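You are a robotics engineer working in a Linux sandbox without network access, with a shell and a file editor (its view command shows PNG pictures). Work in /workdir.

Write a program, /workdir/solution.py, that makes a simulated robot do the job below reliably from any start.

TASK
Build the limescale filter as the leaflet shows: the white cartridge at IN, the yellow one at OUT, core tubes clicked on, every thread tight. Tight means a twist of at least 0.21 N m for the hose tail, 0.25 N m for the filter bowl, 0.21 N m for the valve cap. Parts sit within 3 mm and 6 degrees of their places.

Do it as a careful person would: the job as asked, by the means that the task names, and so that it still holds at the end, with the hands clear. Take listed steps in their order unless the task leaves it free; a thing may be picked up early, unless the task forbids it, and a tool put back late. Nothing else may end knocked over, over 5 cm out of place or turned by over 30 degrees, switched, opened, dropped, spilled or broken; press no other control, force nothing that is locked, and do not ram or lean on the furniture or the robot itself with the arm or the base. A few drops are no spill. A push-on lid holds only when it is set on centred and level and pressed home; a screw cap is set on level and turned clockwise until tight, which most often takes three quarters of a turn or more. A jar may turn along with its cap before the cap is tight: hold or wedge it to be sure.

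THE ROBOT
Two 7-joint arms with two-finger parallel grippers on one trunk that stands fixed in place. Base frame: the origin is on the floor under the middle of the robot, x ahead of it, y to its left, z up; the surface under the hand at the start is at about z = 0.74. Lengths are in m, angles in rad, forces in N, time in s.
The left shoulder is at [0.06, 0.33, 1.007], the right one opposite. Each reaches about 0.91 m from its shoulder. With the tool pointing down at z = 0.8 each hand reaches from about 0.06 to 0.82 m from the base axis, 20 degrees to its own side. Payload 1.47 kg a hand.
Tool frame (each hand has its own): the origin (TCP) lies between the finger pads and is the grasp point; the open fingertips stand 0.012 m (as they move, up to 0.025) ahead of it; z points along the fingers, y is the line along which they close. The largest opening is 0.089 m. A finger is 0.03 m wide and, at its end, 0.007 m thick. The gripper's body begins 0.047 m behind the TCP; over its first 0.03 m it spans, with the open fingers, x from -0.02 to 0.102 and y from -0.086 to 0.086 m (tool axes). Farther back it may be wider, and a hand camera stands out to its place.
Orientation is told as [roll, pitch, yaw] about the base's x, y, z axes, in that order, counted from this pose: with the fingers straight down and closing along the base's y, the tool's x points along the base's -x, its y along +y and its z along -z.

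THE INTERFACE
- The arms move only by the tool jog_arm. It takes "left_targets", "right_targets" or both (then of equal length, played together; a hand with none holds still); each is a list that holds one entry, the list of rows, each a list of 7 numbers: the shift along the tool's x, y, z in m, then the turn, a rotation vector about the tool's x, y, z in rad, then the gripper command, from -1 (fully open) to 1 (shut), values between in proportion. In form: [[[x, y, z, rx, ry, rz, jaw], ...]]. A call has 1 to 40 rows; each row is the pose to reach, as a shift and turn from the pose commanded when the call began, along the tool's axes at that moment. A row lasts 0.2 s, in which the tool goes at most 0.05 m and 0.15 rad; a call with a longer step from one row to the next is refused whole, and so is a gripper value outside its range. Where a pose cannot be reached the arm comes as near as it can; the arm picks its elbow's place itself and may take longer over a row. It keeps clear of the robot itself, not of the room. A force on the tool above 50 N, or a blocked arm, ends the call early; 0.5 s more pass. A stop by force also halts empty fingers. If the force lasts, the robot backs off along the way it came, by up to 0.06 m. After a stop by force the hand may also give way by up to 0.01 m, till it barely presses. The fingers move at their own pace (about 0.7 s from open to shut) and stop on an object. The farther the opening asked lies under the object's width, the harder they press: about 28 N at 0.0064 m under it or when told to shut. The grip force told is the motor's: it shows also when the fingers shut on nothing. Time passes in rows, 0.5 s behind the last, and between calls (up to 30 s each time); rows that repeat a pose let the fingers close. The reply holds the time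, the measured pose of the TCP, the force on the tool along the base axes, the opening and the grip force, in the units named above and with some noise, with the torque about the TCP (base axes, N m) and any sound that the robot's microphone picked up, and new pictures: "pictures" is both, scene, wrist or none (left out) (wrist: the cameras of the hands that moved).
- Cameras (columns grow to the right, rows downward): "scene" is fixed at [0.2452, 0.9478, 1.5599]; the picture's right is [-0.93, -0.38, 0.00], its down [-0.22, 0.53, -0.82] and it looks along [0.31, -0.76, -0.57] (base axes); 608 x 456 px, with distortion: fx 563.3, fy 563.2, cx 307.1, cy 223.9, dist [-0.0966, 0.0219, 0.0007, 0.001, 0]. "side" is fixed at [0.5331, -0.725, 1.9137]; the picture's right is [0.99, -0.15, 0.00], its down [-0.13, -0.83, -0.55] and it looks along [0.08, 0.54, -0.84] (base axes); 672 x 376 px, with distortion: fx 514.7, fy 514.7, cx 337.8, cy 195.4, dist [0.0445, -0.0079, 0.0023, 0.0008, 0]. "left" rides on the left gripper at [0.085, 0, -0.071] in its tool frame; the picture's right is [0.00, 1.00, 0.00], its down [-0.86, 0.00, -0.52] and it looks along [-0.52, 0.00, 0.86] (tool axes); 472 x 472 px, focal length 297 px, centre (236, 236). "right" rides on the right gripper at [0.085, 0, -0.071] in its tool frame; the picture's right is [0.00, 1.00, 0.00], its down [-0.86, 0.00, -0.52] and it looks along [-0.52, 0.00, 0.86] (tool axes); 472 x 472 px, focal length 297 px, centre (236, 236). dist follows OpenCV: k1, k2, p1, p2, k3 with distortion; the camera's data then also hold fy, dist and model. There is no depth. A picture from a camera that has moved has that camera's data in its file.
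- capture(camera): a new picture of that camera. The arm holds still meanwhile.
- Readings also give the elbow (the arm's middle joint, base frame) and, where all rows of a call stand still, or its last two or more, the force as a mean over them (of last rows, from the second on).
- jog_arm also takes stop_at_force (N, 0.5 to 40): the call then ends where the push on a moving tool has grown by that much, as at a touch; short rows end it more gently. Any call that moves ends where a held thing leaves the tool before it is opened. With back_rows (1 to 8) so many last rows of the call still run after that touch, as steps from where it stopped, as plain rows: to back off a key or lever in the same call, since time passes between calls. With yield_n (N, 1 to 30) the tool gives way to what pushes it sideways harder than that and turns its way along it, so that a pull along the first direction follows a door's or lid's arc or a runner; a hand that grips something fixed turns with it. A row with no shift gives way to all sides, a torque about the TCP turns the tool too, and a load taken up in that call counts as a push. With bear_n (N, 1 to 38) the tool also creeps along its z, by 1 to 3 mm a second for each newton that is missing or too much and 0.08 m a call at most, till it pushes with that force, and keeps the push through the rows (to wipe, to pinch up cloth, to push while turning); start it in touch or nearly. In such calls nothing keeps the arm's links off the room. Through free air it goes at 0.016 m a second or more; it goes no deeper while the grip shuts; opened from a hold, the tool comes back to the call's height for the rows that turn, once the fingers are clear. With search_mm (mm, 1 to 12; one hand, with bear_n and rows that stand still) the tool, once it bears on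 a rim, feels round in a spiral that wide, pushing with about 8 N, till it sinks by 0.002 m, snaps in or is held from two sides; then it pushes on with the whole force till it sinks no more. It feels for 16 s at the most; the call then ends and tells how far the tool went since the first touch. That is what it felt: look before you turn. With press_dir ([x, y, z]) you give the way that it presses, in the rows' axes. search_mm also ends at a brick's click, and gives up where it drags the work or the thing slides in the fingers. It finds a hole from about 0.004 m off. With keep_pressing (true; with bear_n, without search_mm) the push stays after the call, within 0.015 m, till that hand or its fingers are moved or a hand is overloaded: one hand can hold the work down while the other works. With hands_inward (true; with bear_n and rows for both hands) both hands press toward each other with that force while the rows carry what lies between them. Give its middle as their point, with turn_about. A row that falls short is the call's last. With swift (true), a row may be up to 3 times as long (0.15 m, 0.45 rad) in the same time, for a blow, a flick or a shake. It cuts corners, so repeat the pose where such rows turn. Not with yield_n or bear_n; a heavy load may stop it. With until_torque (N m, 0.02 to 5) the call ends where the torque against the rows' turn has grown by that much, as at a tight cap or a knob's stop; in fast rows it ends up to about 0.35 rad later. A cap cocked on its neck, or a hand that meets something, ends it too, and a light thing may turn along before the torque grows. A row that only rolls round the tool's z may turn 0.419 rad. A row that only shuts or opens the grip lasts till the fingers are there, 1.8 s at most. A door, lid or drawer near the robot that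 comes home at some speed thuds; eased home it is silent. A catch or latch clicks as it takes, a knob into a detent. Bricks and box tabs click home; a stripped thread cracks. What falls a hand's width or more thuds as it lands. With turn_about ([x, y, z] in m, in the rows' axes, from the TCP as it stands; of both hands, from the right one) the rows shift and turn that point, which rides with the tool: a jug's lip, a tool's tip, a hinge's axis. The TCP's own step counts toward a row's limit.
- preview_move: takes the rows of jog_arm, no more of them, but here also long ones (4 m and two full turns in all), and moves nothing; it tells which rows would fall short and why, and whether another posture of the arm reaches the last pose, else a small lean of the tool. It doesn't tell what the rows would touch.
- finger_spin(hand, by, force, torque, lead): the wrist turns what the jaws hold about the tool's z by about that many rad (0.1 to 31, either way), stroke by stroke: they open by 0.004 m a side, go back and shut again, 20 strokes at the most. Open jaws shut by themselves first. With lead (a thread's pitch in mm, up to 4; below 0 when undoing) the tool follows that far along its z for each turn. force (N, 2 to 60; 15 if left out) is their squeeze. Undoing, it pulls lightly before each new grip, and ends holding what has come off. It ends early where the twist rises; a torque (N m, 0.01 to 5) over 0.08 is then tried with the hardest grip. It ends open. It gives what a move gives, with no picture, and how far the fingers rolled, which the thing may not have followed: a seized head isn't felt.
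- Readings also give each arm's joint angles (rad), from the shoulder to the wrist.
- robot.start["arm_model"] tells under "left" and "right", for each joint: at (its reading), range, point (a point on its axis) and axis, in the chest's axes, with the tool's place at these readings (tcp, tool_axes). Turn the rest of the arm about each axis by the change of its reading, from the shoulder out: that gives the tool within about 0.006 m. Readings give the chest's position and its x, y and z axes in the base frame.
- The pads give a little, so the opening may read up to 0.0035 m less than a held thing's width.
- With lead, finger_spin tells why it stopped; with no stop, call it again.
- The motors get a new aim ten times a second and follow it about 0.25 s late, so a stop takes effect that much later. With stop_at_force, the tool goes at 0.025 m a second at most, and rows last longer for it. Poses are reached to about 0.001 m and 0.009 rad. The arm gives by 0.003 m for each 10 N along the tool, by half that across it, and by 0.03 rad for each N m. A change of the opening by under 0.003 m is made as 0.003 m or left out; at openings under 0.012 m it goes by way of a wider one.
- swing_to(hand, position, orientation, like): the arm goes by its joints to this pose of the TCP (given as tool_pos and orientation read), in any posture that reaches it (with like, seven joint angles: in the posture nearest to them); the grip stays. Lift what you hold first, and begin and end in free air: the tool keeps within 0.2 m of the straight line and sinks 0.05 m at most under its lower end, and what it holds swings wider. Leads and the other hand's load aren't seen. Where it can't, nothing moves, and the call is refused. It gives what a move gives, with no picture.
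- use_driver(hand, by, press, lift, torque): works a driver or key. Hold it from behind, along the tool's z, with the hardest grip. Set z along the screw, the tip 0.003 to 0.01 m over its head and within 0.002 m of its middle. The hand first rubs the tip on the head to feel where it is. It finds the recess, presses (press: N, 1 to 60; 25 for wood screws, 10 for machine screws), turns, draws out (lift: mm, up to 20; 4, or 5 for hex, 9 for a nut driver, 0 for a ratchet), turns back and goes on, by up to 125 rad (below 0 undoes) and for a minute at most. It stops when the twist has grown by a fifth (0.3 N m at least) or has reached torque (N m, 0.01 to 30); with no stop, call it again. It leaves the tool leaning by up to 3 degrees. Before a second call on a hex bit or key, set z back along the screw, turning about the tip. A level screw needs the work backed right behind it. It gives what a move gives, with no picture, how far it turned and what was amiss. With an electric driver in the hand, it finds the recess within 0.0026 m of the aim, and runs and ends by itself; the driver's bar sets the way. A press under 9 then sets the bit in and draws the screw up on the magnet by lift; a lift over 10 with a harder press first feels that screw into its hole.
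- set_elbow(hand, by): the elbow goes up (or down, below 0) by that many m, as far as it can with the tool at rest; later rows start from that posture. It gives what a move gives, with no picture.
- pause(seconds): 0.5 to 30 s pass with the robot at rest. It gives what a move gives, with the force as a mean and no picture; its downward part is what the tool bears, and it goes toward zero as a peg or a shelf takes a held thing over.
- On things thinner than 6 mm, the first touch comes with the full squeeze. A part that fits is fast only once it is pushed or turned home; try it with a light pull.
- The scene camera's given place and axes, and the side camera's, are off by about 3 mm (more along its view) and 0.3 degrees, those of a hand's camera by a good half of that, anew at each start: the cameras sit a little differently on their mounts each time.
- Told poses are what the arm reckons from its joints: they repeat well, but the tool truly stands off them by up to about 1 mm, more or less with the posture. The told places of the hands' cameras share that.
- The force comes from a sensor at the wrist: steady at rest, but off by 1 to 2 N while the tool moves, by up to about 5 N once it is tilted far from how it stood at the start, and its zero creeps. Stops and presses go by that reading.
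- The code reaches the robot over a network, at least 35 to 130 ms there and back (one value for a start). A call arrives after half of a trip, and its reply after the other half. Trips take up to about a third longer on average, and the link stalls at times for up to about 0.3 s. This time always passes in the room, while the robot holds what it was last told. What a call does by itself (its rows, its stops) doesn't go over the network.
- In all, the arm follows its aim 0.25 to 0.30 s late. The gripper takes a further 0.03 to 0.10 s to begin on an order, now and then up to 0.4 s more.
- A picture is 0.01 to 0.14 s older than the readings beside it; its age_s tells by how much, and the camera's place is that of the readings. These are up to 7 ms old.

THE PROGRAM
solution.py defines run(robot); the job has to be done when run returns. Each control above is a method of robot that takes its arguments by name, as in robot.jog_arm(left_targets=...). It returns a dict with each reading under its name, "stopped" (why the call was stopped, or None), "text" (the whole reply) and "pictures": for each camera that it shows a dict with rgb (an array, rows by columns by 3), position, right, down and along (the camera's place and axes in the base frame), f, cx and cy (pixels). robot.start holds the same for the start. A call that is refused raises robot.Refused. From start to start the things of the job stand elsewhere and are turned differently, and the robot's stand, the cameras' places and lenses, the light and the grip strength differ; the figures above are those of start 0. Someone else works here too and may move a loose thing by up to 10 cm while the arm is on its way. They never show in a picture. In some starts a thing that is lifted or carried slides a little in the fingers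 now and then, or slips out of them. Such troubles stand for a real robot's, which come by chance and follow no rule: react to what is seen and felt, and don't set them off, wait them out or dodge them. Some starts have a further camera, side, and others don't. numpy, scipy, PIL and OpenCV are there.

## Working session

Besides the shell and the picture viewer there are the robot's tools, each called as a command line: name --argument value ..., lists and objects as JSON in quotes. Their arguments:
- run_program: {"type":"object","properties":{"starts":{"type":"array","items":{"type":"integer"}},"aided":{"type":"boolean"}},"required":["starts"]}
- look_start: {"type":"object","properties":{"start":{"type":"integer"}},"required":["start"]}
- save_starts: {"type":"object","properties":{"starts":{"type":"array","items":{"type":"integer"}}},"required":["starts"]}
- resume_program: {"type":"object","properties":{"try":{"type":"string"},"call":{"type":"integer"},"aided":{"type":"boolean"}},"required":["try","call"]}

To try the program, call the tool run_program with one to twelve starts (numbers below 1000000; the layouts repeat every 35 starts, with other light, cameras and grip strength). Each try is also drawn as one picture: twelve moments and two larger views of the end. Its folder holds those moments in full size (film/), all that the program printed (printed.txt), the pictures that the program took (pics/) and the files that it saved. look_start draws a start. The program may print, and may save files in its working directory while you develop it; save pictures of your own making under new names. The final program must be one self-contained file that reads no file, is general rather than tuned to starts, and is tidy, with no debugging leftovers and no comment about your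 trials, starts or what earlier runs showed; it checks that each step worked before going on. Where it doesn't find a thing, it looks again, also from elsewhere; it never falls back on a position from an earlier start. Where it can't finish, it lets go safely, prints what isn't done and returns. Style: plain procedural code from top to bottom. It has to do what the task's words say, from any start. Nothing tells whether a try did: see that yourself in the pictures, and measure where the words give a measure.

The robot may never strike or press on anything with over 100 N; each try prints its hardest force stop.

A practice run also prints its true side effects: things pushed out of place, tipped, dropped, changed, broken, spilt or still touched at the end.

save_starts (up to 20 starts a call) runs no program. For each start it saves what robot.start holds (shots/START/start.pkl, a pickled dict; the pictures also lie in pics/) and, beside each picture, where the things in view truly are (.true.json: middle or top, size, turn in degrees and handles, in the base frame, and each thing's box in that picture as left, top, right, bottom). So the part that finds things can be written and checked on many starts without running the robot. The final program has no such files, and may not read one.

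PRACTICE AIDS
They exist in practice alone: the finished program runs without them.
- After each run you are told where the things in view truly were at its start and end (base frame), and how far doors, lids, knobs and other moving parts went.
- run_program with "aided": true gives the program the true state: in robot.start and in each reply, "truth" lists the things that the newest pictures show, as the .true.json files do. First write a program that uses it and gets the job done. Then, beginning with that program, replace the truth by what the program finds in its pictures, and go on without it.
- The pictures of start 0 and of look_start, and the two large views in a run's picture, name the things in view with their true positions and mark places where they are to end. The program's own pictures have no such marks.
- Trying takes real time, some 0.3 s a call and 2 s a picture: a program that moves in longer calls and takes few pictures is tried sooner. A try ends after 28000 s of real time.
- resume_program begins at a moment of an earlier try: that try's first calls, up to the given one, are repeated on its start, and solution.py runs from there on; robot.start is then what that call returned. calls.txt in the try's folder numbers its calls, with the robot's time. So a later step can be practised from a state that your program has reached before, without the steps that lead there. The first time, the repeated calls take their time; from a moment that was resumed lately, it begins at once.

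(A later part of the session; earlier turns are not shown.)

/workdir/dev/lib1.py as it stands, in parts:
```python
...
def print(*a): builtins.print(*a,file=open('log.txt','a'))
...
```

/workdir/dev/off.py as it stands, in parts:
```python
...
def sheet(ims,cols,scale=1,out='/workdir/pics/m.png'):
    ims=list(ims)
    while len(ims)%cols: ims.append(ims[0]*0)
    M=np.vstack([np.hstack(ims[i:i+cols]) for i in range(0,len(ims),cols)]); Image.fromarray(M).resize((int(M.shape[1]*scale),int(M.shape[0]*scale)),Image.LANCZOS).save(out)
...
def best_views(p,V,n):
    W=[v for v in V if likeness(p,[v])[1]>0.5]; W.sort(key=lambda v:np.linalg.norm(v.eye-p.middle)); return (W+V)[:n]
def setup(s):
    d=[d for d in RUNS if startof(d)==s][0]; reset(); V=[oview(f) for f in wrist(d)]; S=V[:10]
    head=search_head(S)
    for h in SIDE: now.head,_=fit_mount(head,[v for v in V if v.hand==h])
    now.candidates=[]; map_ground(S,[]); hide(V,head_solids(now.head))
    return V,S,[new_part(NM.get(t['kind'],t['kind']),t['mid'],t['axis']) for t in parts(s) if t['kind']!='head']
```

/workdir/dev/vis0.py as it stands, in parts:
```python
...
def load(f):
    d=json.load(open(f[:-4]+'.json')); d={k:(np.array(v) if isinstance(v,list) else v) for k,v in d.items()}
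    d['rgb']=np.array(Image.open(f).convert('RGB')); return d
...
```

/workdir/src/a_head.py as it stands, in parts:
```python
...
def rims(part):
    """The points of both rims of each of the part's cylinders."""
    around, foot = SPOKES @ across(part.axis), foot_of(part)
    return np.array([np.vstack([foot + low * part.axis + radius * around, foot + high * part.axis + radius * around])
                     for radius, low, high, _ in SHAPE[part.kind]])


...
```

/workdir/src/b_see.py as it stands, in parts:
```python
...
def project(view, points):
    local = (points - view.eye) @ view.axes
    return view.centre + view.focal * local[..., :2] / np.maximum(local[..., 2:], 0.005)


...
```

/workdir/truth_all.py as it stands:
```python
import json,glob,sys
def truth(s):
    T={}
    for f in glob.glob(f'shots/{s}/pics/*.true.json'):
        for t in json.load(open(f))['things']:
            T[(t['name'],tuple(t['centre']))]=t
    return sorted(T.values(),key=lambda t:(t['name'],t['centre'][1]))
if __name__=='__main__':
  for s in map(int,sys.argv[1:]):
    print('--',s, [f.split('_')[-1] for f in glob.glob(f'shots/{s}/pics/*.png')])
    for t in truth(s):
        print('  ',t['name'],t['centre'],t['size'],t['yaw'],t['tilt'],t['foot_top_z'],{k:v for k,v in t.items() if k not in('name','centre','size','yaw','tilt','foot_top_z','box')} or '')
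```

```bash
cd /workdir; cat dev/off.py; cat dev/t3.py; cat dev/t8.py; cat dev/all3.sh; cat solution.py; cat dev/last.sh; ls runs; ls dev/old
```

```text
import sys,time; sys.path.insert(0,'/workdir/dev')
from data import *; from vis0 import load; from PIL import Image
import glob as _g
SRC=''.join(open(f).read() for f in sorted(_g.glob('/workdir/src/*.py')))
exec(compile(SRC,'sol','exec'))
CT=np.array([0.085,0,-0.071]); CA=np.array([[0,1,0],[-0.857,0,-0.515],[-0.515,0,0.857]]).T
def reset():
    now.mount_error={h:np.zeros(6) for h in SIDE}; now.balance={h:np.ones(3,np.float32) for h in SIDE}
def oview(f,gap=0.089):
    c=load(f); A=np.column_stack([c['right'],c['down'],c['along']]); R=A@CA.T
    v=make_view('left' if 'left' in f else 'right',c,c['position']-R@CT,R,gap); v.name=f; v.rgb=c['rgb']; return v
COL=dict(table=(0,70,0),mat=(50,50,50),grey=(130,130,130),white=(255,255,255),glass=(0,200,220),red=(255,0,0),warm=(255,170,0),green=(0,255,0),blue=(0,0,255))
def paint(v):
    o=np.zeros((472,472,3),np.float32)
    for k,c in COL.items(): o=o*(1-v.tint[k][...,None])+v.tint[k][...,None]*np.array(c)
    o[v.free==0]=o[v.free==0]*0.5+np.array([100,0,100])
    return np.clip(o,0,255).astype(np.uint8)
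def sheet(ims,cols,scale=1,out='/workdir/pics/m.png'):
    ims=list(ims)
    while len(ims)%cols: ims.append(ims[0]*0)
    M=np.vstack([np.hstack(ims[i:i+cols]) for i in range(0,len(ims),cols)]); Image.fromarray(M).resize((int(M.shape[1]*scale),int(M.shape[0]*scale)),Image.LANCZOS).save(out)
NM={'white':'white cartridge','yellow':'yellow cartridge'}
def crop(v,parts,size=150,tint=False,pad=1.5):
    p=parts[0]; uv=project(v,rims(p)).reshape(-1,2); m=(uv.min(0)+uv.max(0))/2; h=(uv.max(0)-uv.min(0)).max()/2*pad+4; z=size/2/h
    M=np.array([[-z,0,size/2+z*m[0]],[0,-z,size/2+z*m[1]]])
    im=cv2.warpAffine(paint(v) if tint else (255*(v.rgb/255.)**0.75).astype(np.uint8),M,(size,size),flags=cv2.INTER_CUBIC)
    for p,col in zip(parts,[(255,0,255),(0,255,255),(255,255,0)]):
        q,_,w=part_outline(p,v)
        for a in q[w>0]@M[:,:2].T+M[:,2]: cv2.circle(im,tuple((a*16).round().astype(int)),9,col,-1,cv2.LINE_AA,4)
    return im
def best_views(p,V,n):
    W=[v for v in V if likeness(p,[v])[1]>0.5]; W.sort(key=lambda v:np.linalg.norm(v.eye-p.middle)); return (W+V)[:n]
def setup(s):
    d=[d for d in RUNS if startof(d)==s][0]; reset(); V=[oview(f) for f in wrist(d)]; S=V[:10]
    head=search_head(S)
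    for h in SIDE: now.head,_=fit_mount(head,[v for v in V if v.hand==h])
    now.candidates=[]; map_ground(S,[]); hide(V,head_solids(now.head))
    return V,S,[new_part(NM.get(t['kind'],t['kind']),t['mid'],t['axis']) for t in parts(s) if t['kind']!='head']
from off import *
KINDS=[k for k,_ in STEPS]; NM={'white':'white cartridge','yellow':'yellow cartridge'}
def ang(a,b): return np.degrees(np.arccos(np.clip(a@b,-1,1)))
def top_picture(V,found):
    im=np.zeros(GRID+(3,),np.float32)
    for k,c in COL.items(): im+=from_above(V,k,0.75)[...,None]*np.array(c,np.float32)
    im=np.clip(im,0,255).astype(np.uint8); im[now.clutter>0]=im[now.clutter>0]//2+np.array([90,0,90],np.uint8)
    e=cv2.Canny(((now.floor>0.745)*255).astype(np.uint8),50,100)>0; im[e]=(255,0,255)
    for p in found:
        for s in rims(p): cv2.polylines(im,[cv2.convexHull((((s[:,:2]-CORNER)/CELL)[:,::-1]).round().astype(np.int32))],True,(255,0,255))
    return im[::-1,::-1]
ims=[]
for d in RUNS:
    s=startof(d)
    if len(sys.argv)>1 and str(s) not in sys.argv[1:]: continue
    reset(); t0=time.time(); V=[oview(f) for f in wrist(d)]; S=V[:10]; T=parts(s); H=[p for p in T if p['kind']=='head'][0]
    head=search_head(S); t1=time.time()
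    ht=np.array([*(H['mid'][:2]+0.004*np.array([-np.sin(H['yaw']),np.cos(H['yaw'])])),H['yaw']])
    def herr(h): return ((h-ht+[0,0,np.pi])%[9,9,2*np.pi]-[0,0,np.pi]+[4.5,4.5,0])%[9,9,99]-[4.5,4.5,0] if 0 else np.r_[(h-ht)[:2]*1000,np.degrees((h[2]-ht[2]+np.pi)%(2*np.pi)-np.pi)].round(1)
    o=f'== {s} head {herr(head)}'
    for h in SIDE:
        hh,share=fit_mount(head,[v for v in V if v.hand==h]); o+=f' {h[0]} {herr(hh)} {share:.2f} {(now.mount_error[h]*1000).round(1)}'
    now.head=hh; t2=time.time(); now.candidates=[]; map_ground(S,[]); found=search_parts(KINDS,V,[]); map_ground(S,head_solids(now.head)+solids_of(found)); t3=time.time()
    if 0: print(o,'t %.1f %.1f %.1f'%(t1-t0,t2-t1,t3-t2))
    o=f'S{s} {t3-t2:.0f}s'
    for p in found:
        c=[t for t in T if NM.get(t['kind'],t['kind'])==p.kind]
        if not c: o+=f' cap:{p.value:.2f}/{np.degrees(tilt_of(p.axis)):.0f}'; continue
        t=min(c,key=lambda t:np.linalg.norm(t['mid']-p.middle)); e=np.linalg.norm(t['mid']-p.middle)*1000; a=abs(t['tilt']-np.degrees(tilt_of(p.axis)))
        o+=f" {'!!' if e>6 or a>8 else ''}{p.kind[:3]}:{p.value:.2f}/{e:.0f}/{a:.0f}" if e>6 or a>8 or p.value<0.8 else ''
    rest=[(v,p) for p,v in now.candidates if not any(overlap(p,q) for q in found)]; rest.sort(key=lambda x:-x[0])
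    print('  ',len(found),o,'| next',[(p.kind[:3],round(float(v),2)) for v,p in rest[:2]])
    hide(S,[]); ims.append(top_picture(S,found))
sheet(ims[:4],2,1.0,f'/tmp/top{len(sys.argv)}_{sys.argv[1]}.png')
from off import *
rng=np.random.default_rng(int(sys.argv[1]))
def world(s):
    T=parts(s); H=[p for p in T if p['kind']=='head'][0]; g=[p for p in T if p['kind']=='gasket']
    x0=g[0]['mid'][0]+0.011; y0=(g[0]['mid'][1]+g[1]['mid'][1])/2
    now.head=np.array([*(H['mid'][:2]+0.004*np.array([-np.sin(H['yaw']),np.cos(H['yaw'])])),H['yaw']])
    X,Y=np.indices(GRID)*CELL+CORNER[:,None,None]
    board=(X>x0-0.162)&(X<x0+0.122)&(abs(Y-y0)<0.36); now.floor=np.where(board,MAT,TABLE)
    now.clutter=np.clip(2.5*(X-x0-0.13),0,1)*(Y>y0-0.12)*(Y<y0+0.31)+np.clip(2.5*np.minimum(Y-y0-0.37,X-x0+0.09),0,1)
    now.bare=((~board)&(now.clutter==0)&(X>0.3)&(Y>y0-0.56)&(X-(Y-y0)<x0+0.47)).astype(np.uint8)
    now.loose=[new_part(NM.get(t['kind'],t['kind']),t['mid'],t['axis'] if t['tilt']<45 or rng.random()<0 else direction(rng.random()*6.28,np.radians(t['tilt']))) for t in T if t['kind']!='head']; now.fitted=[]
    now.held={'left':None,'right':None}
    now.reply={h+'_'+k:v for h in SIDE for k,v in dict(tool_pos=[0.32,0.47*SIDE[h],1],orientation=[0,0,0],finger_gap=0.089).items()}
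    for h in SIDE: now.reply[h+'_joint angles']=[0]*7
if __name__=='__main__':
  for s in range(35):
    world(s); o=f'{s:2d}'; t0=time.time()
    for p in list(now.loose):
        if tilt_of(p.axis)<0.07:
            if not grips(p,list(SIDE),True):
                G=grips(p,list(SIDE),False); o+=f' [{p.kind[:3]} far {np.degrees(tilt_of(-G[0][2][1][:,2])) if G else -1:.0f}]'
            continue
        if p.kind=='ring': 
            if not grips(p,list(SIDE),False): o+=' !!ring'
            continue
        G=grips(p,list(SIDE),False)
        if not G: o+=f' !!{p.kind[:3]}{(p.middle[:2]*1000).round()}'; continue
        m,h,(q,A),held=G[0]; now.held[h]=held; now.loose=[x for x in now.loose if x is not p]; W=places(h,list(SIDE)); now.loose.append(p); now.held[h]=None
        if not W: o+=' !!noplace'; continue
        B=W[0][1]; o+=f" {p.kind[:3]}{h[0]}:{m:.1f} {np.degrees(tilt_of(-A[:,2]))*np.sign(A[2,0]):.0f}({np.degrees(np.arcsin(abs(A[2,1]))):.0f})>{np.degrees(tilt_of(-B[:,2]))*np.sign(B[2,0]):.0f}/{np.degrees(tilt_of(B@held.axis)):.0f}"
    print(o,'%.0fs'%(time.time()-t0))
cd /workdir/dev; (OMP_NUM_THREADS=1 python3 t3.py 3 4 10 24 37 40 41 43 > /tmp/a.txt &  OMP_NUM_THREADS=1 python3 t3.py 47 50 51 58 60 63 66 67 > /tmp/b.txt; wait); cat /tmp/a.txt /tmp/b.txt
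import sys; sys.path.insert(0,'/workdir/dev')
from e1 import run
d=$(ls -d /workdir/runs/* | tail -1); cut -c1-${2:-350} $d/log.txt | grep -v '] cap ' | grep -v "${3:-XXXX}"; cd /workdir; python3 dev/mont.py -r -c 4 -s 1.2 --crop 80,180,392,440 $(ls $d/pics/*left.png $d/pics/*right.png | grep -v 000_ | sort | tail -${1:-12})
003_start0
004_start0
005_start10
005_start24
005_start3
005_start4
006_start37
006_start40
006_start41
006_start43
006_start47
006_start50
006_start51
006_start58
006_start60
006_start63
006_start66
006_start67
007_start2
008_start2
009_start2
010_start2
011_start2
012_start2
013_start2
014_start2
015_start2
016_start2
017_start107
017_start2
017_start37
017_start72
```

```bash
cd /workdir; cat dev/e1.py; cat dev/lib1.py; cat dev/data.py; cat dev/mont.py
```

```text
from lib1 import *
import os
def where(h,name,near):
    move(h,[near[0],near[1],0.93],tag=None); cap(h)
    c=[t for t in S['truth'] if name in t['name']]
    t=min(c,key=lambda t:np.hypot(t['centre'][0]-near[0],t['centre'][1]-near[1])); print('   at',t['name'],t['centre']); return t['centre'][:2]
def pick(h,name,near,z,gap,yaw,safe=0.93):
    move(h,[near[0],near[1],safe],rpy(0,0,yaw),gap); xy=where(h,name,near)
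    move(h,[*xy,safe]); move(h,[*xy,z+0.03]); move(h,[*xy,z],step=0.015,tag='at '+name); cap(h)
    grip(h,0,'grip'); move(h,[*xy,safe]); cap(h)
def probe(h,xy,z,yaw,depth,name,offs=(2.5,2,1.5,1,0.5)):
    move(h,[*xy,0.93],rpy(0,0,yaw)); move(h,[*xy,z+0.01]); move(h,[*xy,z]); cap(h)
    R=pose(h)[1]; d=S['dir'][0]*R[:,0]+S['dir'][1]*R[:,1]
    for o in offs:
        p=np.array([*xy,z])+d*o/1000
        move(h,p); move(h,p); e=(pose(h)[0]-[*xy,z])@R*1000
        rel(h,[0,0,-depth],step=0.002,stop_at_force=3); 
        dz=(z-pose(h)[0][2])*1000; print('PROBE',name,o,e.round(1),'sank %.1f'%dz,((pose(h)[0]-[*xy,z])@R*1000).round(1))
        if dz>9: break
        rel(h,[0,0,dz/1000])
    tr(name+' head')
def run(robot):
    init(robot); k=int(os.getcwd().split('start')[-1])//35; S['dir']=[(1,0),(0,1),(-1,0),(0,-1)][k%4]
    move('right',[0.35,-0.45,1.0],rpy(0,0,-0.8)); h='left'
    o=np.array([0.655,-0.018]); port=o+[0,0.1176]; neck=o+[0,0.0519]; vp=o+[-0.0298,0]
    pick(h,'valve',(0.427,-0.025),0.764-0.009+tip(0.012),0.03,0.)
    probe(h,vp,0.792+0.003+0.015+tip(0.012),0.6,0.02,'valve'); grip(h,0.025); rel(h,[0,0,0.09])
    pick(h,'strainer',(0.519,0.079),0.770-0.008+tip(0.016),0.035,0.6)
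    probe(h,port,0.792+0.003+0.015+tip(0.016),0.6,0.02,'strainer'); grip(h,0.03); rel(h,[0,0,0.09])
    pick(h,'tube',(0.555,0.197),0.822-0.02+tip(0.014),0.035,0.9)
    probe(h,neck,0.791+0.003+0.055+tip(0.014),0.9,0.02,'tube')
    rel(h,[0,0,0.004],step=0.001,stop_at_force=1.5,tag='pull'); rel(h,[0,0,-0.006],step=0.002,stop_at_force=3,tag='down')
    for f in (8,14,20):
        still(h,8,'bear %d'%f,bear_n=f); tr('tube head')
    still(h,2,'rest')
    rel(h,[0,0,0.006],step=0.001,stop_at_force=1.5,tag='pull'); tr('tube head')
    rel(h,[0,0,0.015],step=0.002,tag='pull hard',hold=3); tr('tube head')
    rel(h,[0,0,-0.025],step=0.002,stop_at_force=6,tag='down'); tr('tube head')
import numpy as np, json, pickle, builtins, time
from scipy.spatial.transform import Rotation as Rot
R0=np.diag([-1.,1.,-1.])
S={}
def print(*a): builtins.print(*a,file=open('log.txt','a'))
def rpy(r=0,p=0,y=0): return Rot.from_euler('xyz',[r,p,y]).as_matrix()@R0
def note(r):
    S['r']=r; return r
def pose(h):
    r=S['r']; return np.array(r[h+'_tool_pos']), rpy(*r[h+'_orientation'])
def jawcmd(gap): return float(np.clip(1-2*gap/0.089,-1,1))
def extra(r):
    t=r['text']; keep=[l for l in t.split('\n') if not any(l.startswith(k) for k in('clock','left_','right_','chest','truth','left joints allow','right joints allow'))]
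    return ' | '.join(keep)[:500]
def show(h,tag=''):
    r=S['r']; S['n']=S.get('n',0)
    print(f"[{S['n']}]",tag,'t',r['clock'],h[0],r[h+'_tool_pos'],r[h+'_orientation'],'F',r[h+'_contact_force'],'T',r[h+'_torque'],'gap',r[h+'_finger_gap'],r[h+'_gripper_force'],'j7',r[h+'_joint angles'][6],extra(r))
def call(name,**kw):
    S['n']=S.get('n',0)+1
    return getattr(S['robot'],name)(**kw)
def jog(h,rows,**kw):
    return note(call('jog_arm',**{h+'_targets':[[[float(v) for v in r] for r in rows]]},**kw))
def move(h,p=None,R=None,gap=None,step=0.045,turn=0.14,hold=0,tag=None,**kw):
    p0,Ra=pose(h)
    if gap is not None: S['jaw',h]=jawcmd(gap)
    d=np.zeros(3) if p is None else Ra.T@(np.array(p)-p0); rv=np.zeros(3) if R is None else Rot.from_matrix(Ra.T@R).as_rotvec()
    n=int(max(1,np.ceil(np.linalg.norm(d)/step),np.ceil(np.linalg.norm(rv)/turn)))
    rows=[[*(d*k/n),*(rv*k/n),S['jaw',h]] for k in range(1,n+1)]
    r=jog(h,rows+rows[-1:]*hold,**kw)
    if tag or r['stopped']: show(h,tag or 'move')
    return r
def rel(h,d,**kw): return move(h,pose(h)[0]+np.array(d),**kw)
def grip(h,gap,tag=None): return move(h,gap=gap,hold=1,tag=tag)
def still(h,n=3,tag=None,**kw):
    r=jog(h,[[0,0,0,0,0,0,S['jaw',h]]]*n,**kw)
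    if tag: show(h,tag)
    return r
def spin(h,tag='spin',**kw):
    r=note(call('finger_spin',hand=h,**kw)); S['jaw',h]=jawcmd(r[h+'_finger_gap']); show(h,tag); return r
def init(robot):
    S.clear(); S['robot']=robot; note(robot.start)
    for h in('left','right'):
        if robot.start[h+'_gripper_force']>5: S['jaw',h]=1.
        else: S['jaw',h]=jawcmd(robot.start[h+'_finger_gap'])
def cap(c):
    r=call('capture',camera=c); print(f"[{S['n']}] cap",c); S['truth']=r.get('truth'); return r['pictures'][c]
def tr(name=None):
    cap('scene')
    for t in S['truth'] or []:
        if name is None or any(n in t['name'] for n in name.split()): print('   ',t['name'],t['centre'],t['yaw'],t['tilt'],t['foot_top_z'],{k:v for k,v in t.items() if k not in('name','centre','size','yaw','tilt','foot_top_z','box')} or '')
def tip(gap): return 0.012+np.sqrt(0.055**2-(gap/2-0.009)**2)-0.042
import sys,glob,os; sys.path.insert(0,'/workdir'); 
import numpy as np, json
os.chdir('/workdir')
from truth_all import truth
KIND={'mesh strainer':'strainer','bowl gasket':'gasket','string cartridge':'white','crystal cartridge':'yellow','centring ring':'ring','bypass valve':'valve','hose tail':'tail','core tube':'tube','filter bowl':'bowl','filter head':'head'}
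def parts(start):
    out=[]
    for t in truth(start%35):
        k=KIND[t['name']]; y=np.radians(t['yaw']); ti=np.radians(t['tilt'] if k!='ring' else 0)
        u=np.array([np.cos(y)*np.sin(ti),np.sin(y)*np.sin(ti),np.cos(ti)])
        out.append(dict(kind=k,mid=np.array(t['centre']),axis=u,base=np.array(t['centre'])-u*t['size'][2]/2,yaw=y,tilt=t['tilt']))
    return out
RUNS=sorted(glob.glob('/workdir/runs/00[56]_start*'))
def startof(d): return int(d.split('start')[-1])
def wrist(d): return sorted(f for f in glob.glob(d+'/pics/*.png') if f.endswith(('left.png','right.png')))
import sys
from PIL import Image,ImageDraw
def mont(files,out,cols=3,scale=1.0,rot=False,crop=None):
    ims=[Image.open(f).convert('RGB') for f in files]
    if crop: ims=[i.crop(crop) for i in ims]
    if rot: ims=[i.rotate(180) for i in ims]
    w=int(max(i.width for i in ims)*scale);h=int(max(i.height for i in ims)*scale)
    M=Image.new('RGB',(w*cols,h*((len(ims)+cols-1)//cols)))
    for k,(f,i) in enumerate(zip(files,ims)):
        i=i.resize((int(i.width*scale),int(i.height*scale)),Image.LANCZOS); ImageDraw.Draw(i).text((3,3),f.split('/')[-1],fill='magenta')
        M.paste(i,((k%cols)*w,(k//cols)*h))
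    M.save(out)
if __name__=='__main__':
    import argparse
    a=argparse.ArgumentParser();a.add_argument('files',nargs='+');a.add_argument('-o',default='/workdir/pics/m.png');a.add_argument('-c',type=int,default=3);a.add_argument('-s',type=float,default=1);a.add_argument('-r',action='store_true');a.add_argument('--crop')
    a=a.parse_args(); mont(a.files,a.o,a.c,a.s,a.r,tuple(map(int,a.crop.split(','))) if a.crop else None)
```

View /workdir/start0/pics/000_scene.png

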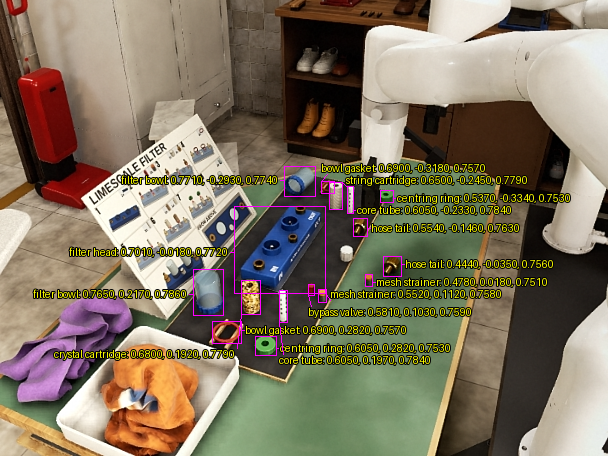

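```bash
cd /workdir; ls runs/017_start2/pics | head -40; python3 - <<'E'
import pickle,glob
for f in sorted(glob.glob('shots/*/start.pkl'),key=lambda f:int(f.split('/')[1])):
    s=pickle.load(open(f,'rb'))
    print(f.split('/')[1],[round(x,2) for x in s['left_tool_pos']],s['left_joint angles'][6],[round(x,2) for x in s['right_tool_pos']],s['right_joint angles'][6],[round(x,2) for x in s['left_orientation']],[round(x,2) for x in s['right_orientation']], s['chest position'])
E
```

```text
000_left.json
000_left.png
000_right.json
000_right.png
000_scene.json
000_scene.png
000_side.json
000_side.png
004_left.json
004_left.png
009_left.json
009_left.png
013_left.json
013_left.png
017_left.json
017_left.png
022_scene.json
022_scene.png
027_left.json
027_left.png
032_left.json
032_left.png
036_left.json
036_left.png
040_left.json
040_left.png
065_scene.json
065_scene.png
070_left.json
070_left.png
075_left.json
075_left.png
078_left.json
078_left.png
083_left.json
083_left.png
107_scene.json
107_scene.png
112_scene.json
112_scene.png
0 [0.45, 0.11, 1.05] -2.635 [0.41, -0.21, 1.05] -2.417 [0.0, 0.0, 0.0] [0.0, -0.0, -0.0] [0.0001, -0.0, 1.0071]
1 [0.42, 0.2, 1.03] -2.704 [0.43, -0.18, 1.05] -2.423 [0.0, 0.0, 0.0] [0.0, -0.0, -0.0] [0.0, 0.0001, 1.0068]
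2 [0.39, 0.07, 1.1] -2.484 [0.41, -0.21, 1.1] -2.44 [0.0, 0.0, 0.0] [0.0, 0.0, -0.0] [0.0, 0.0001, 1.007]
3 [0.44, 0.14, 1.04] -2.63 [0.42, -0.2, 1.04] -2.412 [0.0, 0.0, 0.0] [0.0, -0.0, -0.0] [-0.0001, -0.0001, 1.007]
4 [0.37, 0.12, 1.08] -2.417 [0.44, -0.24, 1.1] -2.363 [0.0, 0.0, 0.0] [0.0, 0.0, -0.0] [0.0001, 0.0001, 1.007]
5 [0.43, 0.18, 1.07] -2.69 [0.36, -0.15, 1.08] -2.429 [0.0, 0.0, 0.0] [-0.0, 0.0, 0.0] [-0.0, 0.0001, 1.0069]
6 [0.42, 0.2, 1.02] -2.704 [0.37, -0.13, 1.08] -2.419 [0.0, 0.0, 0.0] [0.0, 0.0, 0.0] [0.0001, -0.0001, 1.0071]
7 [0.36, 0.15, 1.09] -2.423 [0.61, -0.28, 1.0] -2.581 [0.0, 0.0, -0.0] [0.0, -0.0, -0.0] [0.0001, 0.0, 1.007]
8 [0.44, 0.15, 1.03] -2.658 [0.42, -0.19, 1.05] -2.419 [0.0, 0.0, 0.0] [0.0, -0.0, -0.0] [-0.0, 0.0001, 1.0069]
9 [0.44, 0.16, 1.03] -2.66 [0.41, -0.21, 1.09] -2.436 [0.0, -0.0, 0.0] [0.0, 0.0, 0.0] [0.0001, 0.0001, 1.007]
10 [0.44, 0.15, 1.0] -2.66 [0.41, -0.22, 1.02] -2.412 [-0.0, -0.0, 0.0] [0.0, 0.0, 0.0] [0.0, -0.0001, 1.007]
11 [0.37, 0.12, 1.08] -2.417 [0.46, -0.19, 1.0] -2.433 [0.0, 0.0, 0.0] [-0.0, 0.0, -0.0] [0.0001, 0.0, 1.007]
12 [0.36, 0.15, 1.1] -2.423 [0.43, -0.18, 1.05] -2.424 [-0.0, 0.0, 0.0] [0.0, -0.0, -0.0] [0.0, -0.0, 1.0071]
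13 [0.35, 0.17, 1.1] -2.423 [0.37, -0.12, 1.08] -2.416 [0.0, 0.0, 0.0] [0.0, 0.0, 0.0] [-0.0, -0.0001, 1.007]
14 [0.48, 0.25, 1.01] -2.681 [0.41, -0.22, 1.09] -2.431 [-0.0, 0.0, -0.0] [-0.0, 0.0, 0.0] [0.0001, 0.0, 1.0068]
15 [0.36, 0.16, 1.09] -2.417 [0.43, -0.17, 1.06] -2.436 [0.0, 0.0, 0.0] [0.0, -0.0, 0.0] [0.0001, 0.0001, 1.0068]
16 [0.44, 0.14, 1.06] -2.611 [0.45, -0.33, 1.0] -2.688 [0.0, 0.0, 0.0] [0.0, -0.0, 0.0] [0.0, 0.0001, 1.0071]
17 [0.37, 0.12, 1.1] -2.424 [0.41, -0.22, 1.06] -2.423 [0.0, 0.0, 0.0] [0.0, -0.0, -0.0] [-0.0001, 0.0001, 1.0072]
18 [0.41, 0.21, 1.06] -2.717 [0.42, -0.2, 1.04] -2.409 [0.0, 0.0, 0.0] [0.0, -0.0, -0.0] [-0.0002, 0.0001, 1.0069]
19 [0.35, 0.18, 1.1] -2.421 [0.44, -0.16, 1.05] -2.436 [0.0, 0.0, 0.0] [0.0, -0.0, 0.0] [-0.0, -0.0, 1.0069]
20 [0.37, 0.12, 1.09] -2.419 [0.37, -0.13, 1.07] -2.417 [0.0, 0.0, 0.0] [0.0, 0.0, 0.0] [0.0002, 0.0002, 1.0071]
21 [0.43, 0.17, 1.07] -2.681 [0.37, -0.12, 1.09] -2.421 [0.0, 0.0, 0.0] [0.0, 0.0, -0.0] [-0.0001, 0.0, 1.0068]
22 [0.4, 0.24, 1.09] -2.756 [0.44, -0.16, 1.02] -2.457 [0.0, 0.0, 0.0] [0.0, 0.0, -0.0] [-0.0001, 0.0001, 1.0071]
23 [0.36, 0.16, 1.1] -2.414 [0.45, -0.11, 1.03] -2.623 [0.0, -0.0, -0.0] [0.0, 0.0, 0.0] [-0.0, -0.0, 1.007]
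24 [0.42, 0.18, 1.02] -2.691 [0.43, -0.17, 1.06] -2.429 [0.0, 0.0, -0.0] [0.0, -0.0, 0.0] [-0.0002, -0.0001, 1.0069]
25 [0.38, 0.26, 1.07] -2.515 [0.37, -0.11, 1.09] -2.477 [0.0, 0.0, 0.0] [0.0, 0.0, 0.0] [0.0, -0.0001, 1.0069]
26 [0.42, 0.19, 1.03] -2.691 [0.44, -0.16, 1.06] -2.445 [0.0, 0.0, -0.0] [0.0, -0.0, 0.0] [-0.0001, -0.0001, 1.0071]
27 [0.37, 0.12, 1.09] -2.457 [0.42, -0.19, 1.04] -2.426 [0.0, 0.0, -0.0] [0.0, 0.0, 0.0] [0.0, -0.0002, 1.0071]
28 [0.36, 0.14, 1.1] -2.428 [0.38, -0.11, 1.1] -2.471 [0.0, 0.0, 0.0] [0.0, 0.0, -0.0] [0.0001, -0.0001, 1.007]
29 [0.42, 0.18, 1.05] -2.688 [0.42, -0.19, 1.06] -2.424 [0.0, 0.0, 0.0] [0.0, 0.0, -0.0] [-0.0001, -0.0001, 1.0069]
30 [0.44, 0.15, 1.04] -2.649 [0.41, -0.22, 1.03] -2.412 [-0.0, 0.0, 0.0] [-0.0, 0.0, 0.0] [0.0, -0.0002, 1.007]
31 [0.44, 0.16, 1.04] -2.66 [0.53, -0.31, 1.02] -2.67 [0.0, 0.0, 0.0] [0.0, 0.0, 0.0] [-0.0001, -0.0, 1.007]
32 [0.44, 0.15, 1.0] -2.653 [0.43, -0.24, 1.08] -2.334 [0.0, 0.0, 0.0] [0.0, 0.0, 0.0] [0.0001, 0.0001, 1.007]
33 [0.42, 0.19, 1.05] -2.697 [0.44, -0.14, 1.06] -2.482 [0.0, 0.0, 0.0] [0.0, 0.0, -0.0] [0.0001, -0.0, 1.0069]
34 [0.45, 0.1, 1.04] -2.609 [0.42, -0.2, 1.03] -2.424 [0.0, 0.0, 0.0] [-0.0, 0.0, 0.0] [-0.0, -0.0001, 1.0071]
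```

```bash
cd /workdir/dev; cat > t9.py <<'E'
from off import *
ims=[]
for s,kinds in (4,['valve']),(63,['valve']),(3,['valve','tube','white cartridge','yellow cartridge']):
    V,S,T=setup(s)
    for k in kinds:
        for p in [t for t in T if t.kind==k][:1]:
            W=best_views(p,V,6 if k=='valve' else 2)
            for v in W:
                uv=project(v,rims(p)).reshape(-1,2); m=(uv.min(0)+uv.max(0))/2; h=(uv.max(0)-uv.min(0)).max()/2*1.4+4; size=170; z=size/2/h
                M=np.array([[-z,0,size/2+z*m[0]],[0,-z,size/2+z*m[1]]])
                ims.append(cv2.warpAffine((255*(v.rgb/255.)**0.75).astype(np.uint8),M,(size,size),flags=cv2.INTER_CUBIC))
sheet(ims,6)
E
python3 t9.py
```

```text
Traceback (most recent call last):
  File "/workdir/dev/t9.py", line 4, in <module>
    V,S,T=setup(s)
          ~~~~~^^^
  File "/workdir/dev/off.py", line 34, in setup
    d=[d for d in RUNS if startof(d)==s][0]; reset(); V=[oview(f) for f in wrist(d)]; S=V[:10]
                                                                           ~~~~~^^^
TypeError: wrist() missing 2 required positional arguments: 'points' and 'axes'
```

```bash
cd /workdir/dev; sed -i 's/^def wrist(d)/def wristpics(d)/' data.py; sed -i 's/in wrist(d)/in wristpics(d)/' off.py t*.py; python3 t9.py; ls old; grep -h "j7" ../runs/006_start37/log.txt | head -20 | cut -c1-220
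```

```text
(no output)
```

View /workdir/pics/m.png

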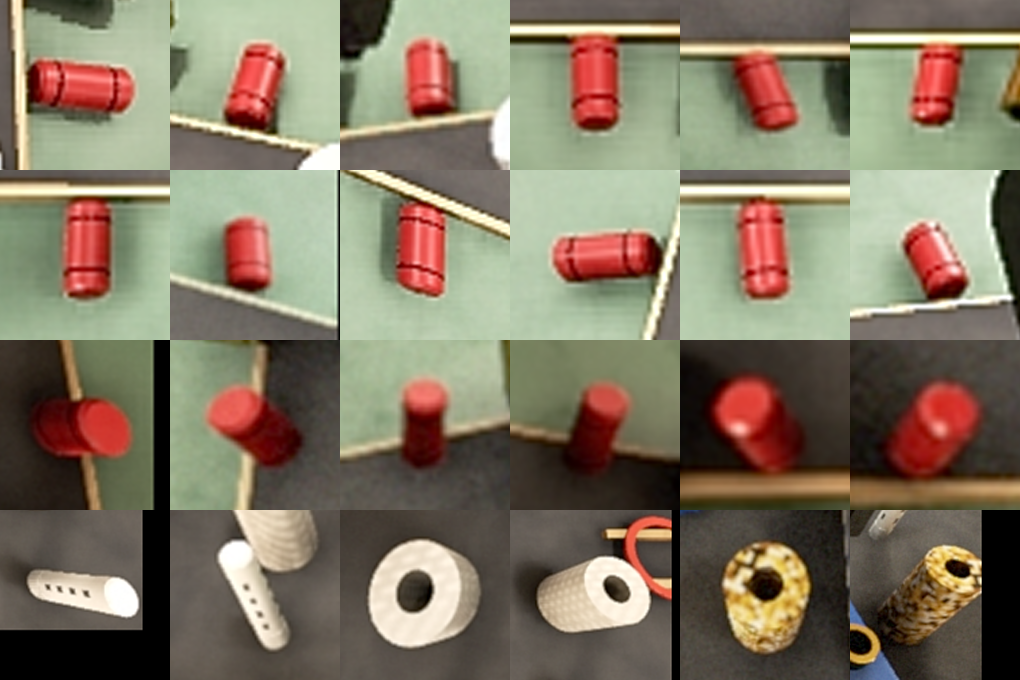

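```bash
cd /workdir; ls -la dev/old runs/006_start37 | head -40; head -c 1500 runs/006_start37/calls.txt; head -c 3000 runs/006_start37/printed.txt
```

```text
dev/old:
total 8
drwxr-xr-x 2 agent agent 4096 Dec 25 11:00 .
drwxr-xr-x 4 agent agent 4096 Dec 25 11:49 ..

runs/006_start37:
total 1096
drwxr-xr-x  4 agent agent    4096 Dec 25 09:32 .
drwxr-xr-x 34 agent agent    4096 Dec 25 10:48 ..
-rw-r--r--  1 agent agent     257 Jan  1  1970 calls.txt
drwxr-xr-x  2 agent agent    4096 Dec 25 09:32 film
-rw-r--r--  1 agent agent 1083238 Jan  1  1970 film.png
-rw-r--r--  1 agent agent     958 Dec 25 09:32 log.txt
drwxr-xr-x  2 agent agent    4096 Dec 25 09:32 pics
-rw-r--r--  1 agent agent    1076 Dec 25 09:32 printed.txt
-rw-r--r--  1 agent agent    4501 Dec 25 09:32 solution.py
1 2.4 s jog_arm
2 4.5 s jog_arm
3 6.7 s jog_arm
4 8.8 s jog_arm
5 11.9 s jog_arm
6 12.0 s capture
7 15.0 s jog_arm
8 15.1 s capture
9 18.2 s jog_arm
10 18.3 s capture
11 22.1 s jog_arm
12 24.4 s jog_arm
13 24.5 s capture
14 25.3 s jog_arm
15 25.4 s capture
Traceback (most recent call last):
  File "solution.py", line 65, in run
    both(me if h=='left' else pk['left'],me if h=='right' else pk['right'],'none'); t=time.time(); cap(h); print('cap %.1f'%(time.time()-t))
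    ~~~~^^^^^^^^^^^^^^^^^^^^^^^^^^^^^^^^^^^^^^^^^^^^^^^^^^^^^^^^^^^^^^^^^^^^^^^^^^
  File "solution.py", line 50, in both
    r=note(S['robot'].jog_arm(**out,pictures=pictures)); print('real %.1f'%(time.time()-t),'clock',r['clock'],r['stopped'],r['left_tool_pos'],r['left_joint angles'][6],r['right_tool_pos'],r['right_joint angles'][6])
           ~~~~~~~~~~~~~~~~~~^^^^^^^^^^^^^^^^^^^^^^^^^
Refused: row 1 steps farther than a row can; nothing moved
```

```bash
cd /workdir; cat runs/006_start37/log.txt runs/006_start40/log.txt| cut -c1-200; sed -n 35,80p runs/006_start37/solution.py; cat runs/017_start2/log.txt | cut -c1-330 | grep -v '] cap' | tail -32
```

```text
/workdir/runs/006_start37 True 1798191122.3377118
real 4.4 clock 2.4 None [0.4497, 0.1704, 1.0] -2.784 [0.45, -0.0791, 1.0] 3.042
real 4.0 clock 4.5 None [0.4507, 0.4201, 0.9995] -2.934 [0.4491, -0.3111, 1.0] 2.763
real 4.3 clock 6.7 None [0.6792, 0.4186, 0.9997] -2.913 [0.681, -0.3091, 0.9989] 2.969
real 4.7 clock 8.8 None [0.6602, 0.1709, 1.0006] -2.862 [0.6606, -0.0989, 0.9997] 3.06
real 3.5 clock 11.9 None [0.6406, -0.0136, 0.9298] -2.695 [0.3483, -0.4498, 0.9984] 2.52
cap 1.9
real 3.4 clock 15.0 None [0.6417, -0.0118, 0.9303] -1.278 [0.3511, -0.4503, 0.9994] 2.517
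cap 1.6
real 3.8 clock 18.2 None [0.6419, -0.0121, 0.9303] 0.148 [0.3497, -0.4497, 1.0006] 2.524
cap 1.7
real 3.3 clock 22.1 None [0.3497, 0.4505, 0.9986] -2.271 [0.5004, -0.2997, 1.0] 2.798
real 2.8 clock 24.4 None [0.3504, 0.4492, 1.001] -2.278 [0.6423, -0.0303, 0.9352] 3.065
cap 1.6
real 1.4 clock 25.3 None [0.3501, 0.4495, 1.001] -2.276 [0.6426, -0.031, 0.9349] 3.061
cap 1.0
/workdir/runs/006_start40 True 1798191069.583803
real 2.9 clock 1.4 None [0.4499, 0.1698, 0.9999] -2.707 [0.4507, -0.0803, 0.9996] -2.555
real 3.8 clock 3.5 None [0.4502, 0.421, 0.9999] -2.826 [0.4488, -0.3097, 1.0002] -2.672
real 3.8 clock 5.6 None [0.6803, 0.419, 0.9999] -3.044 [0.6801, -0.3102, 1.0003] -3.061
real 3.9 clock 7.7 None [0.6606, 0.1699, 0.9998] -2.991 [0.6608, -0.0795, 0.999] -2.857
real 3.3 clock 10.7 None [0.6621, 0.0708, 0.9298] -2.861 [0.3511, -0.4511, 0.9994] -2.358
cap 1.6
real 3.7 clock 13.8 None [0.6634, 0.0712, 0.9299] -1.452 [0.3502, -0.4507, 0.9992] -2.353
cap 1.0
real 3.8 clock 16.9 None [0.663, 0.071, 0.9301] -0.026 [0.3492, -0.4496, 1.0008] -2.351
cap 1.6
real 5.1 clock 21.1 None [0.3502, 0.4511, 1.0002] -2.026 [0.5016, -0.3002, 0.9996] -2.505
real 3.2 clock 23.7 None [0.3502, 0.4501, 1.0001] -2.021 [0.6214, 0.0445, 0.9306] -2.831
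cap 1.8
real 3.5 clock 26.8 None [0.3502, 0.4499, 1.0002] -2.021 [0.6219, 0.0431, 0.9312] -1.419
cap 1.1
real 3.7 clock 29.9 None [0.3503, 0.4498, 1.0002] -2.028 [0.6224, 0.0441, 0.9294] 0.021
cap 1.7
arrive [-1.   0.5  0.2] [ 5.  3. -0.]
pause [-0.6  0.3  0.4] [ 5.  3. -3.]
pause [-0.6  0.3  0.4] [ 5.  3. -3.]
pause [-0.6  0.3  0.4] [ 5.  3. -3.]
zero [-0.6  0.3  0.4] [ 5.  3. -3.]
zero [-0.6  0.3  0.4] [ 5.  3. -3.]
zero [-0.6  0.3  0.4] [ 5.  3. -3.]
corr [ 0.5  0.1 -0.1] [-4.  6.  5.]
corr [-0.3 -0.8 -0.7] [-0. -5. -5.]
corr [0.4 0.4 1.3] [ 4. -0.  4.]
corr [ 0.2  0.3 -0.4] [-5.  2.  2.]
corr [-0.7 -1.  -0.8] [ 3.  0. -7.]
rel [-1.  -0.8 -0.5] [ 3. -3. -7.]
rel [-1.5 -0.8 -0.5] [ 3. -3. -7.]
rel [-0.5  0.  -0.4] [ 3. -3. -7.]
rel [-1.1 -0.1 -0.5] [ 3. -3. -7.]
down [-0.3 -0.6 -0.4] [ 2. -1. -7.]
down [-0.7 -0.1 -0.3] [ 2. -1. -7.]
down [-0.5 -0.2 -0.2] [ 3.  0. -7.]
downf [-0.9 -0.8 -0.1] [ 3. -3. -7.]
downf [-0.9 -0.3 -0.5] [ 2. -1. -7.]
{'stopped': None, 'text': 'every row is in reach', 'every row is in reach': '', 'truth': [{'name': 'filter head', 'centre': [0.663, 0.071, 0.772], 'size': [0.29, 0.108, 0.05], 'yaw': -95.0, 'tilt': 0,
{'stopped': None, 'text': 'right hand would fall short: row 2, 3 (row 2: the arm is stretched; short by 0.077 m and 0.0 rad; another posture of the arm reaches the last pose)', 'right hand would fall 
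1798191151.3394744
    return S['robot'].capture(camera=c)['pictures'][c]
import time, os, builtins
def print(*a): builtins.print(*a,file=open('log.txt','a'))
def both(L,Rr,pictures='wrist'):
    out={}
    n=0
    for h,(p,yaw) in (('left',L),('right',Rr)):
        p0,Ra=pose(h); y0=S.get(('yaw',h),0.)
        n=max(n,np.linalg.norm(np.array(p)-p0)/0.045,abs(yaw-y0)/0.14)
    n=int(np.ceil(n))
    for h,(p,yaw) in (('left',L),('right',Rr)):
        p0,Ra=pose(h); y0=S.get(('yaw',h),0.); S['yaw',h]=yaw
        rows=[[*map(float,Ra.T@(np.array(p)-p0)*k/n),*map(float,Rot.from_matrix(Ra.T@rpy(0,0,y0+(yaw-y0)*k/n)).as_rotvec()),-1.] for k in range(1,n+1)]
        out[h+'_targets']=[rows+rows[-1:]]
    t=time.time()
    r=note(S['robot'].jog_arm(**out,pictures=pictures)); print('real %.1f'%(time.time()-t),'clock',r['clock'],r['stopped'],r['left_tool_pos'],r['left_joint angles'][6],r['right_tool_pos'],r['right_joint angles'][6])
    return r
def run(robot):
    init(robot); print(os.getcwd(),os.path.exists('/workdir/dev/k0.npy'),time.time())
    hd=[t for t in robot.start['truth'] if t['name']=='filter head'][0]['centre']
    both(([0.45,0.17,1.0],0.),([0.45,-0.08,1.0],0.))
    both(([0.45,0.42,1.0],0.4),([0.45,-0.31,1.0],-0.2))
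    both(([0.68,0.42,1.0],0.4),([0.68,-0.31,1.0],-0.2))
    both(([0.66,0.17,1.0],0.),([0.66,-0.08,1.0],0.))
    pk={'left':([0.35,0.45,1.0],0.8),'right':([0.35,-0.45,1.0],-0.8)}
    for h,s in(('left',1),('right',-1)):
        sh=np.array([0.06,0.33*s]); d=np.array(hd[:2])-sh; q=sh+d*min(1,0.675/np.linalg.norm(d)); az=np.arctan2(d[1],d[0])
        for k,(z,a) in enumerate([(0.93,0.4),(0.93,1.9),(0.93,3.4)]):
            me=([q[0],q[1],z],az+s*a)
            if k==0 and h=='right': both(pk['left'],([0.5,-0.3,1.0],-0.5),'none')
            both(me if h=='left' else pk['left'],me if h=='right' else pk['right'],'none'); t=time.time(); cap(h); print('cap %.1f'%(time.time()-t))
    h='right'; p=np.array([0.6,-0.1,0.93]); R=rpy(0,0,-0.7)
    move(h,p,R)
    def err(tag):
        q,Q=pose(h); print(tag,((q-p)*1000).round(1),(Rot.from_matrix(Q@R.T).as_rotvec()*1000).round(0))
    err('arrive')
    for i in range(3): note(robot.pause(seconds=0.5)); err('pause')
    for i in range(3): note(robot.jog_arm(right_targets=[[[0,0,0,0,0,0,-1]]])); err('zero')
    for i in range(5): move(h,p,R); err('corr')
    for i in range(4):
        p=p+[0.0005,0,0]; note(robot.jog_arm(right_targets=[[[*map(float,R.T@[0.0005,0,0]),0,0,0,-1]]])); err('rel')
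    for i in range(3):
        p=p+[0,0,-0.01]; note(robot.jog_arm(right_targets=[[[0,0,0.005,0,0,0,-1],[0,0,0.01,0,0,0,-1]]])); err('down')
    for i in range(2):
        p=p+[0,0,-0.01]; note(robot.jog_arm(right_targets=[[[0,0,0.01,0,0,0,-1]]],stop_at_force=5)); err('downf')
    print(robot.preview_move(right_targets=[[[0,0,0.01,0,0,0,-1]]]))
[91] move t 89.2 l [0.6553, 0.0334, 0.8621] [0.0, 0.0, 0.902] F [0.0, 0.2, 0.6] T [-0.03, -0.01, 0.0] gap 0.014 28.2 j7 -1.777 stopped in row 9 (left hand): the force on the tool changed by as much as was asked; the commanded pose now lies on the row's line, as far along as the tool got
PROBE tube 0.5 [ 0.2 -0.1 -0.6] sank 11.9 [ 0.2 -0.5 11.9]
    filter head [0.651, -0.018, 0.772] -90.0 0 [0.747, 0.797] 
    core tube [0.655, 0.033, 0.82] -90.0 0 [0.782, 0.857] 
    core tube [0.555, -0.233, 0.784] -90.0 0 [0.747, 0.822] 
[93] pull t 91.0 l [0.6552, 0.0336, 0.866] [-0.002, 0.0, 0.902] F [-0.4, 0.3, 0.0] T [-0.04, -0.07, 0.0] gap 0.014 27.9 j7 -1.777 
[94] down t 92.5 l [0.6553, 0.0333, 0.8622] [0.0, 0.0, 0.902] F [-0.6, 0.4, 2.6] T [0.01, 0.03, 0.0] gap 0.014 27.7 j7 -1.777 
[95] bear 8 t 94.7 l [0.6553, 0.0333, 0.862] [-0.004, -0.002, 0.902] F [-1.2, 0.9, 7.1] T [0.03, 0.07, 0.0] gap 0.014 27.5 j7 -1.777 
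    filter head [0.651, -0.018, 0.772] -90.0 0 [0.747, 0.797] 
    core tube [0.655, 0.033, 0.82] -90.0 0 [0.782, 0.857] 
    core tube [0.555, -0.233, 0.784] -90.0 0 [0.747, 0.822] 
[97] bear 14 t 97.1 l [0.6559, 0.0331, 0.8616] [-0.004, -0.002, 0.902] F [-3.8, 2.1, 14.2] T [0.15, 0.24, -0.01] gap 0.014 27.6 j7 -1.777 
    filter head [0.651, -0.018, 0.772] -90.0 0 [0.747, 0.797] 
    core tube [0.656, 0.033, 0.819] -90.0 1 [0.782, 0.857] 
    core tube [0.555, -0.233, 0.784] -90.0 0 [0.747, 0.822] 
[99] bear 20 t 99.5 l [0.6563, 0.033, 0.8607] [-0.004, -0.002, 0.902] F [-7.1, 4.0, 19.8] T [0.18, 0.34, 0.01] gap 0.014 27.7 j7 -1.775 heard: snap
    filter head [0.651, -0.018, 0.772] -90.0 0 [0.747, 0.797] 
    core tube [0.656, 0.033, 0.819] -91.0 1 [0.781, 0.856] 
    core tube [0.555, -0.233, 0.784] -90.0 0 [0.747, 0.822] 
[101] rest t 100.6 l [0.6564, 0.0329, 0.8607] [-0.004, -0.002, 0.902] F [-7.1, 3.8, 19.7] T [0.2, 0.3, 0.01] gap 0.014 27.3 j7 -1.775 
[102] pull t 101.9 l [0.6559, 0.0335, 0.8606] [-0.002, 0.0, 0.902] F [-0.3, 0.6, 0.1] T [-0.1, -0.11, 0.01] gap 0.014 27.6 j7 -1.775 stopped in row 3 (left hand): the force on the tool changed by as much as was asked; the commanded pose now lies on the row's line, as far along as the tool got
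    filter head [0.651, -0.018, 0.772] -90.0 0 [0.747, 0.797] 
    core tube [0.655, 0.033, 0.819] -91.0 0 [0.781, 0.856] 
    core tube [0.555, -0.233, 0.784] -90.0 0 [0.747, 0.822] 
[104] pull hard t 104.9 l [0.6547, 0.0339, 0.8713] [0.005, -0.004, 0.9] F [-0.3, -0.8, -11.2] T [0.21, 0.06, 0.0] gap 0.014 27.3 j7 -1.773 
    filter head [0.651, -0.015, 0.78] -90.0 3 [0.747, 0.813] 
    core tube [0.655, 0.035, 0.829] -91.0 3 [0.791, 0.867] 
    core tube [0.555, -0.233, 0.784] -90.0 0 [0.747, 0.822] 
[106] down t 107.9 l [0.6568, 0.0364, 0.861] [-0.002, 0.001, 0.902] F [-2.4, 2.2, -4.7] T [0.0, 0.07, 0.02] gap 0.014 28.2 j7 -1.778 stopped in row 11 (left hand): the force on the tool changed by as much as was asked; the commanded pose now lies on the row's line, as far along as the tool got
    filter head [0.652, -0.015, 0.772] -90.0 0 [0.747, 0.797] 
    core tube [0.657, 0.036, 0.819] -91.0 0 [0.781, 0.856] 
    core tube [0.555, -0.233, 0.784] -90.0 0 [0.747, 0.822] 
```

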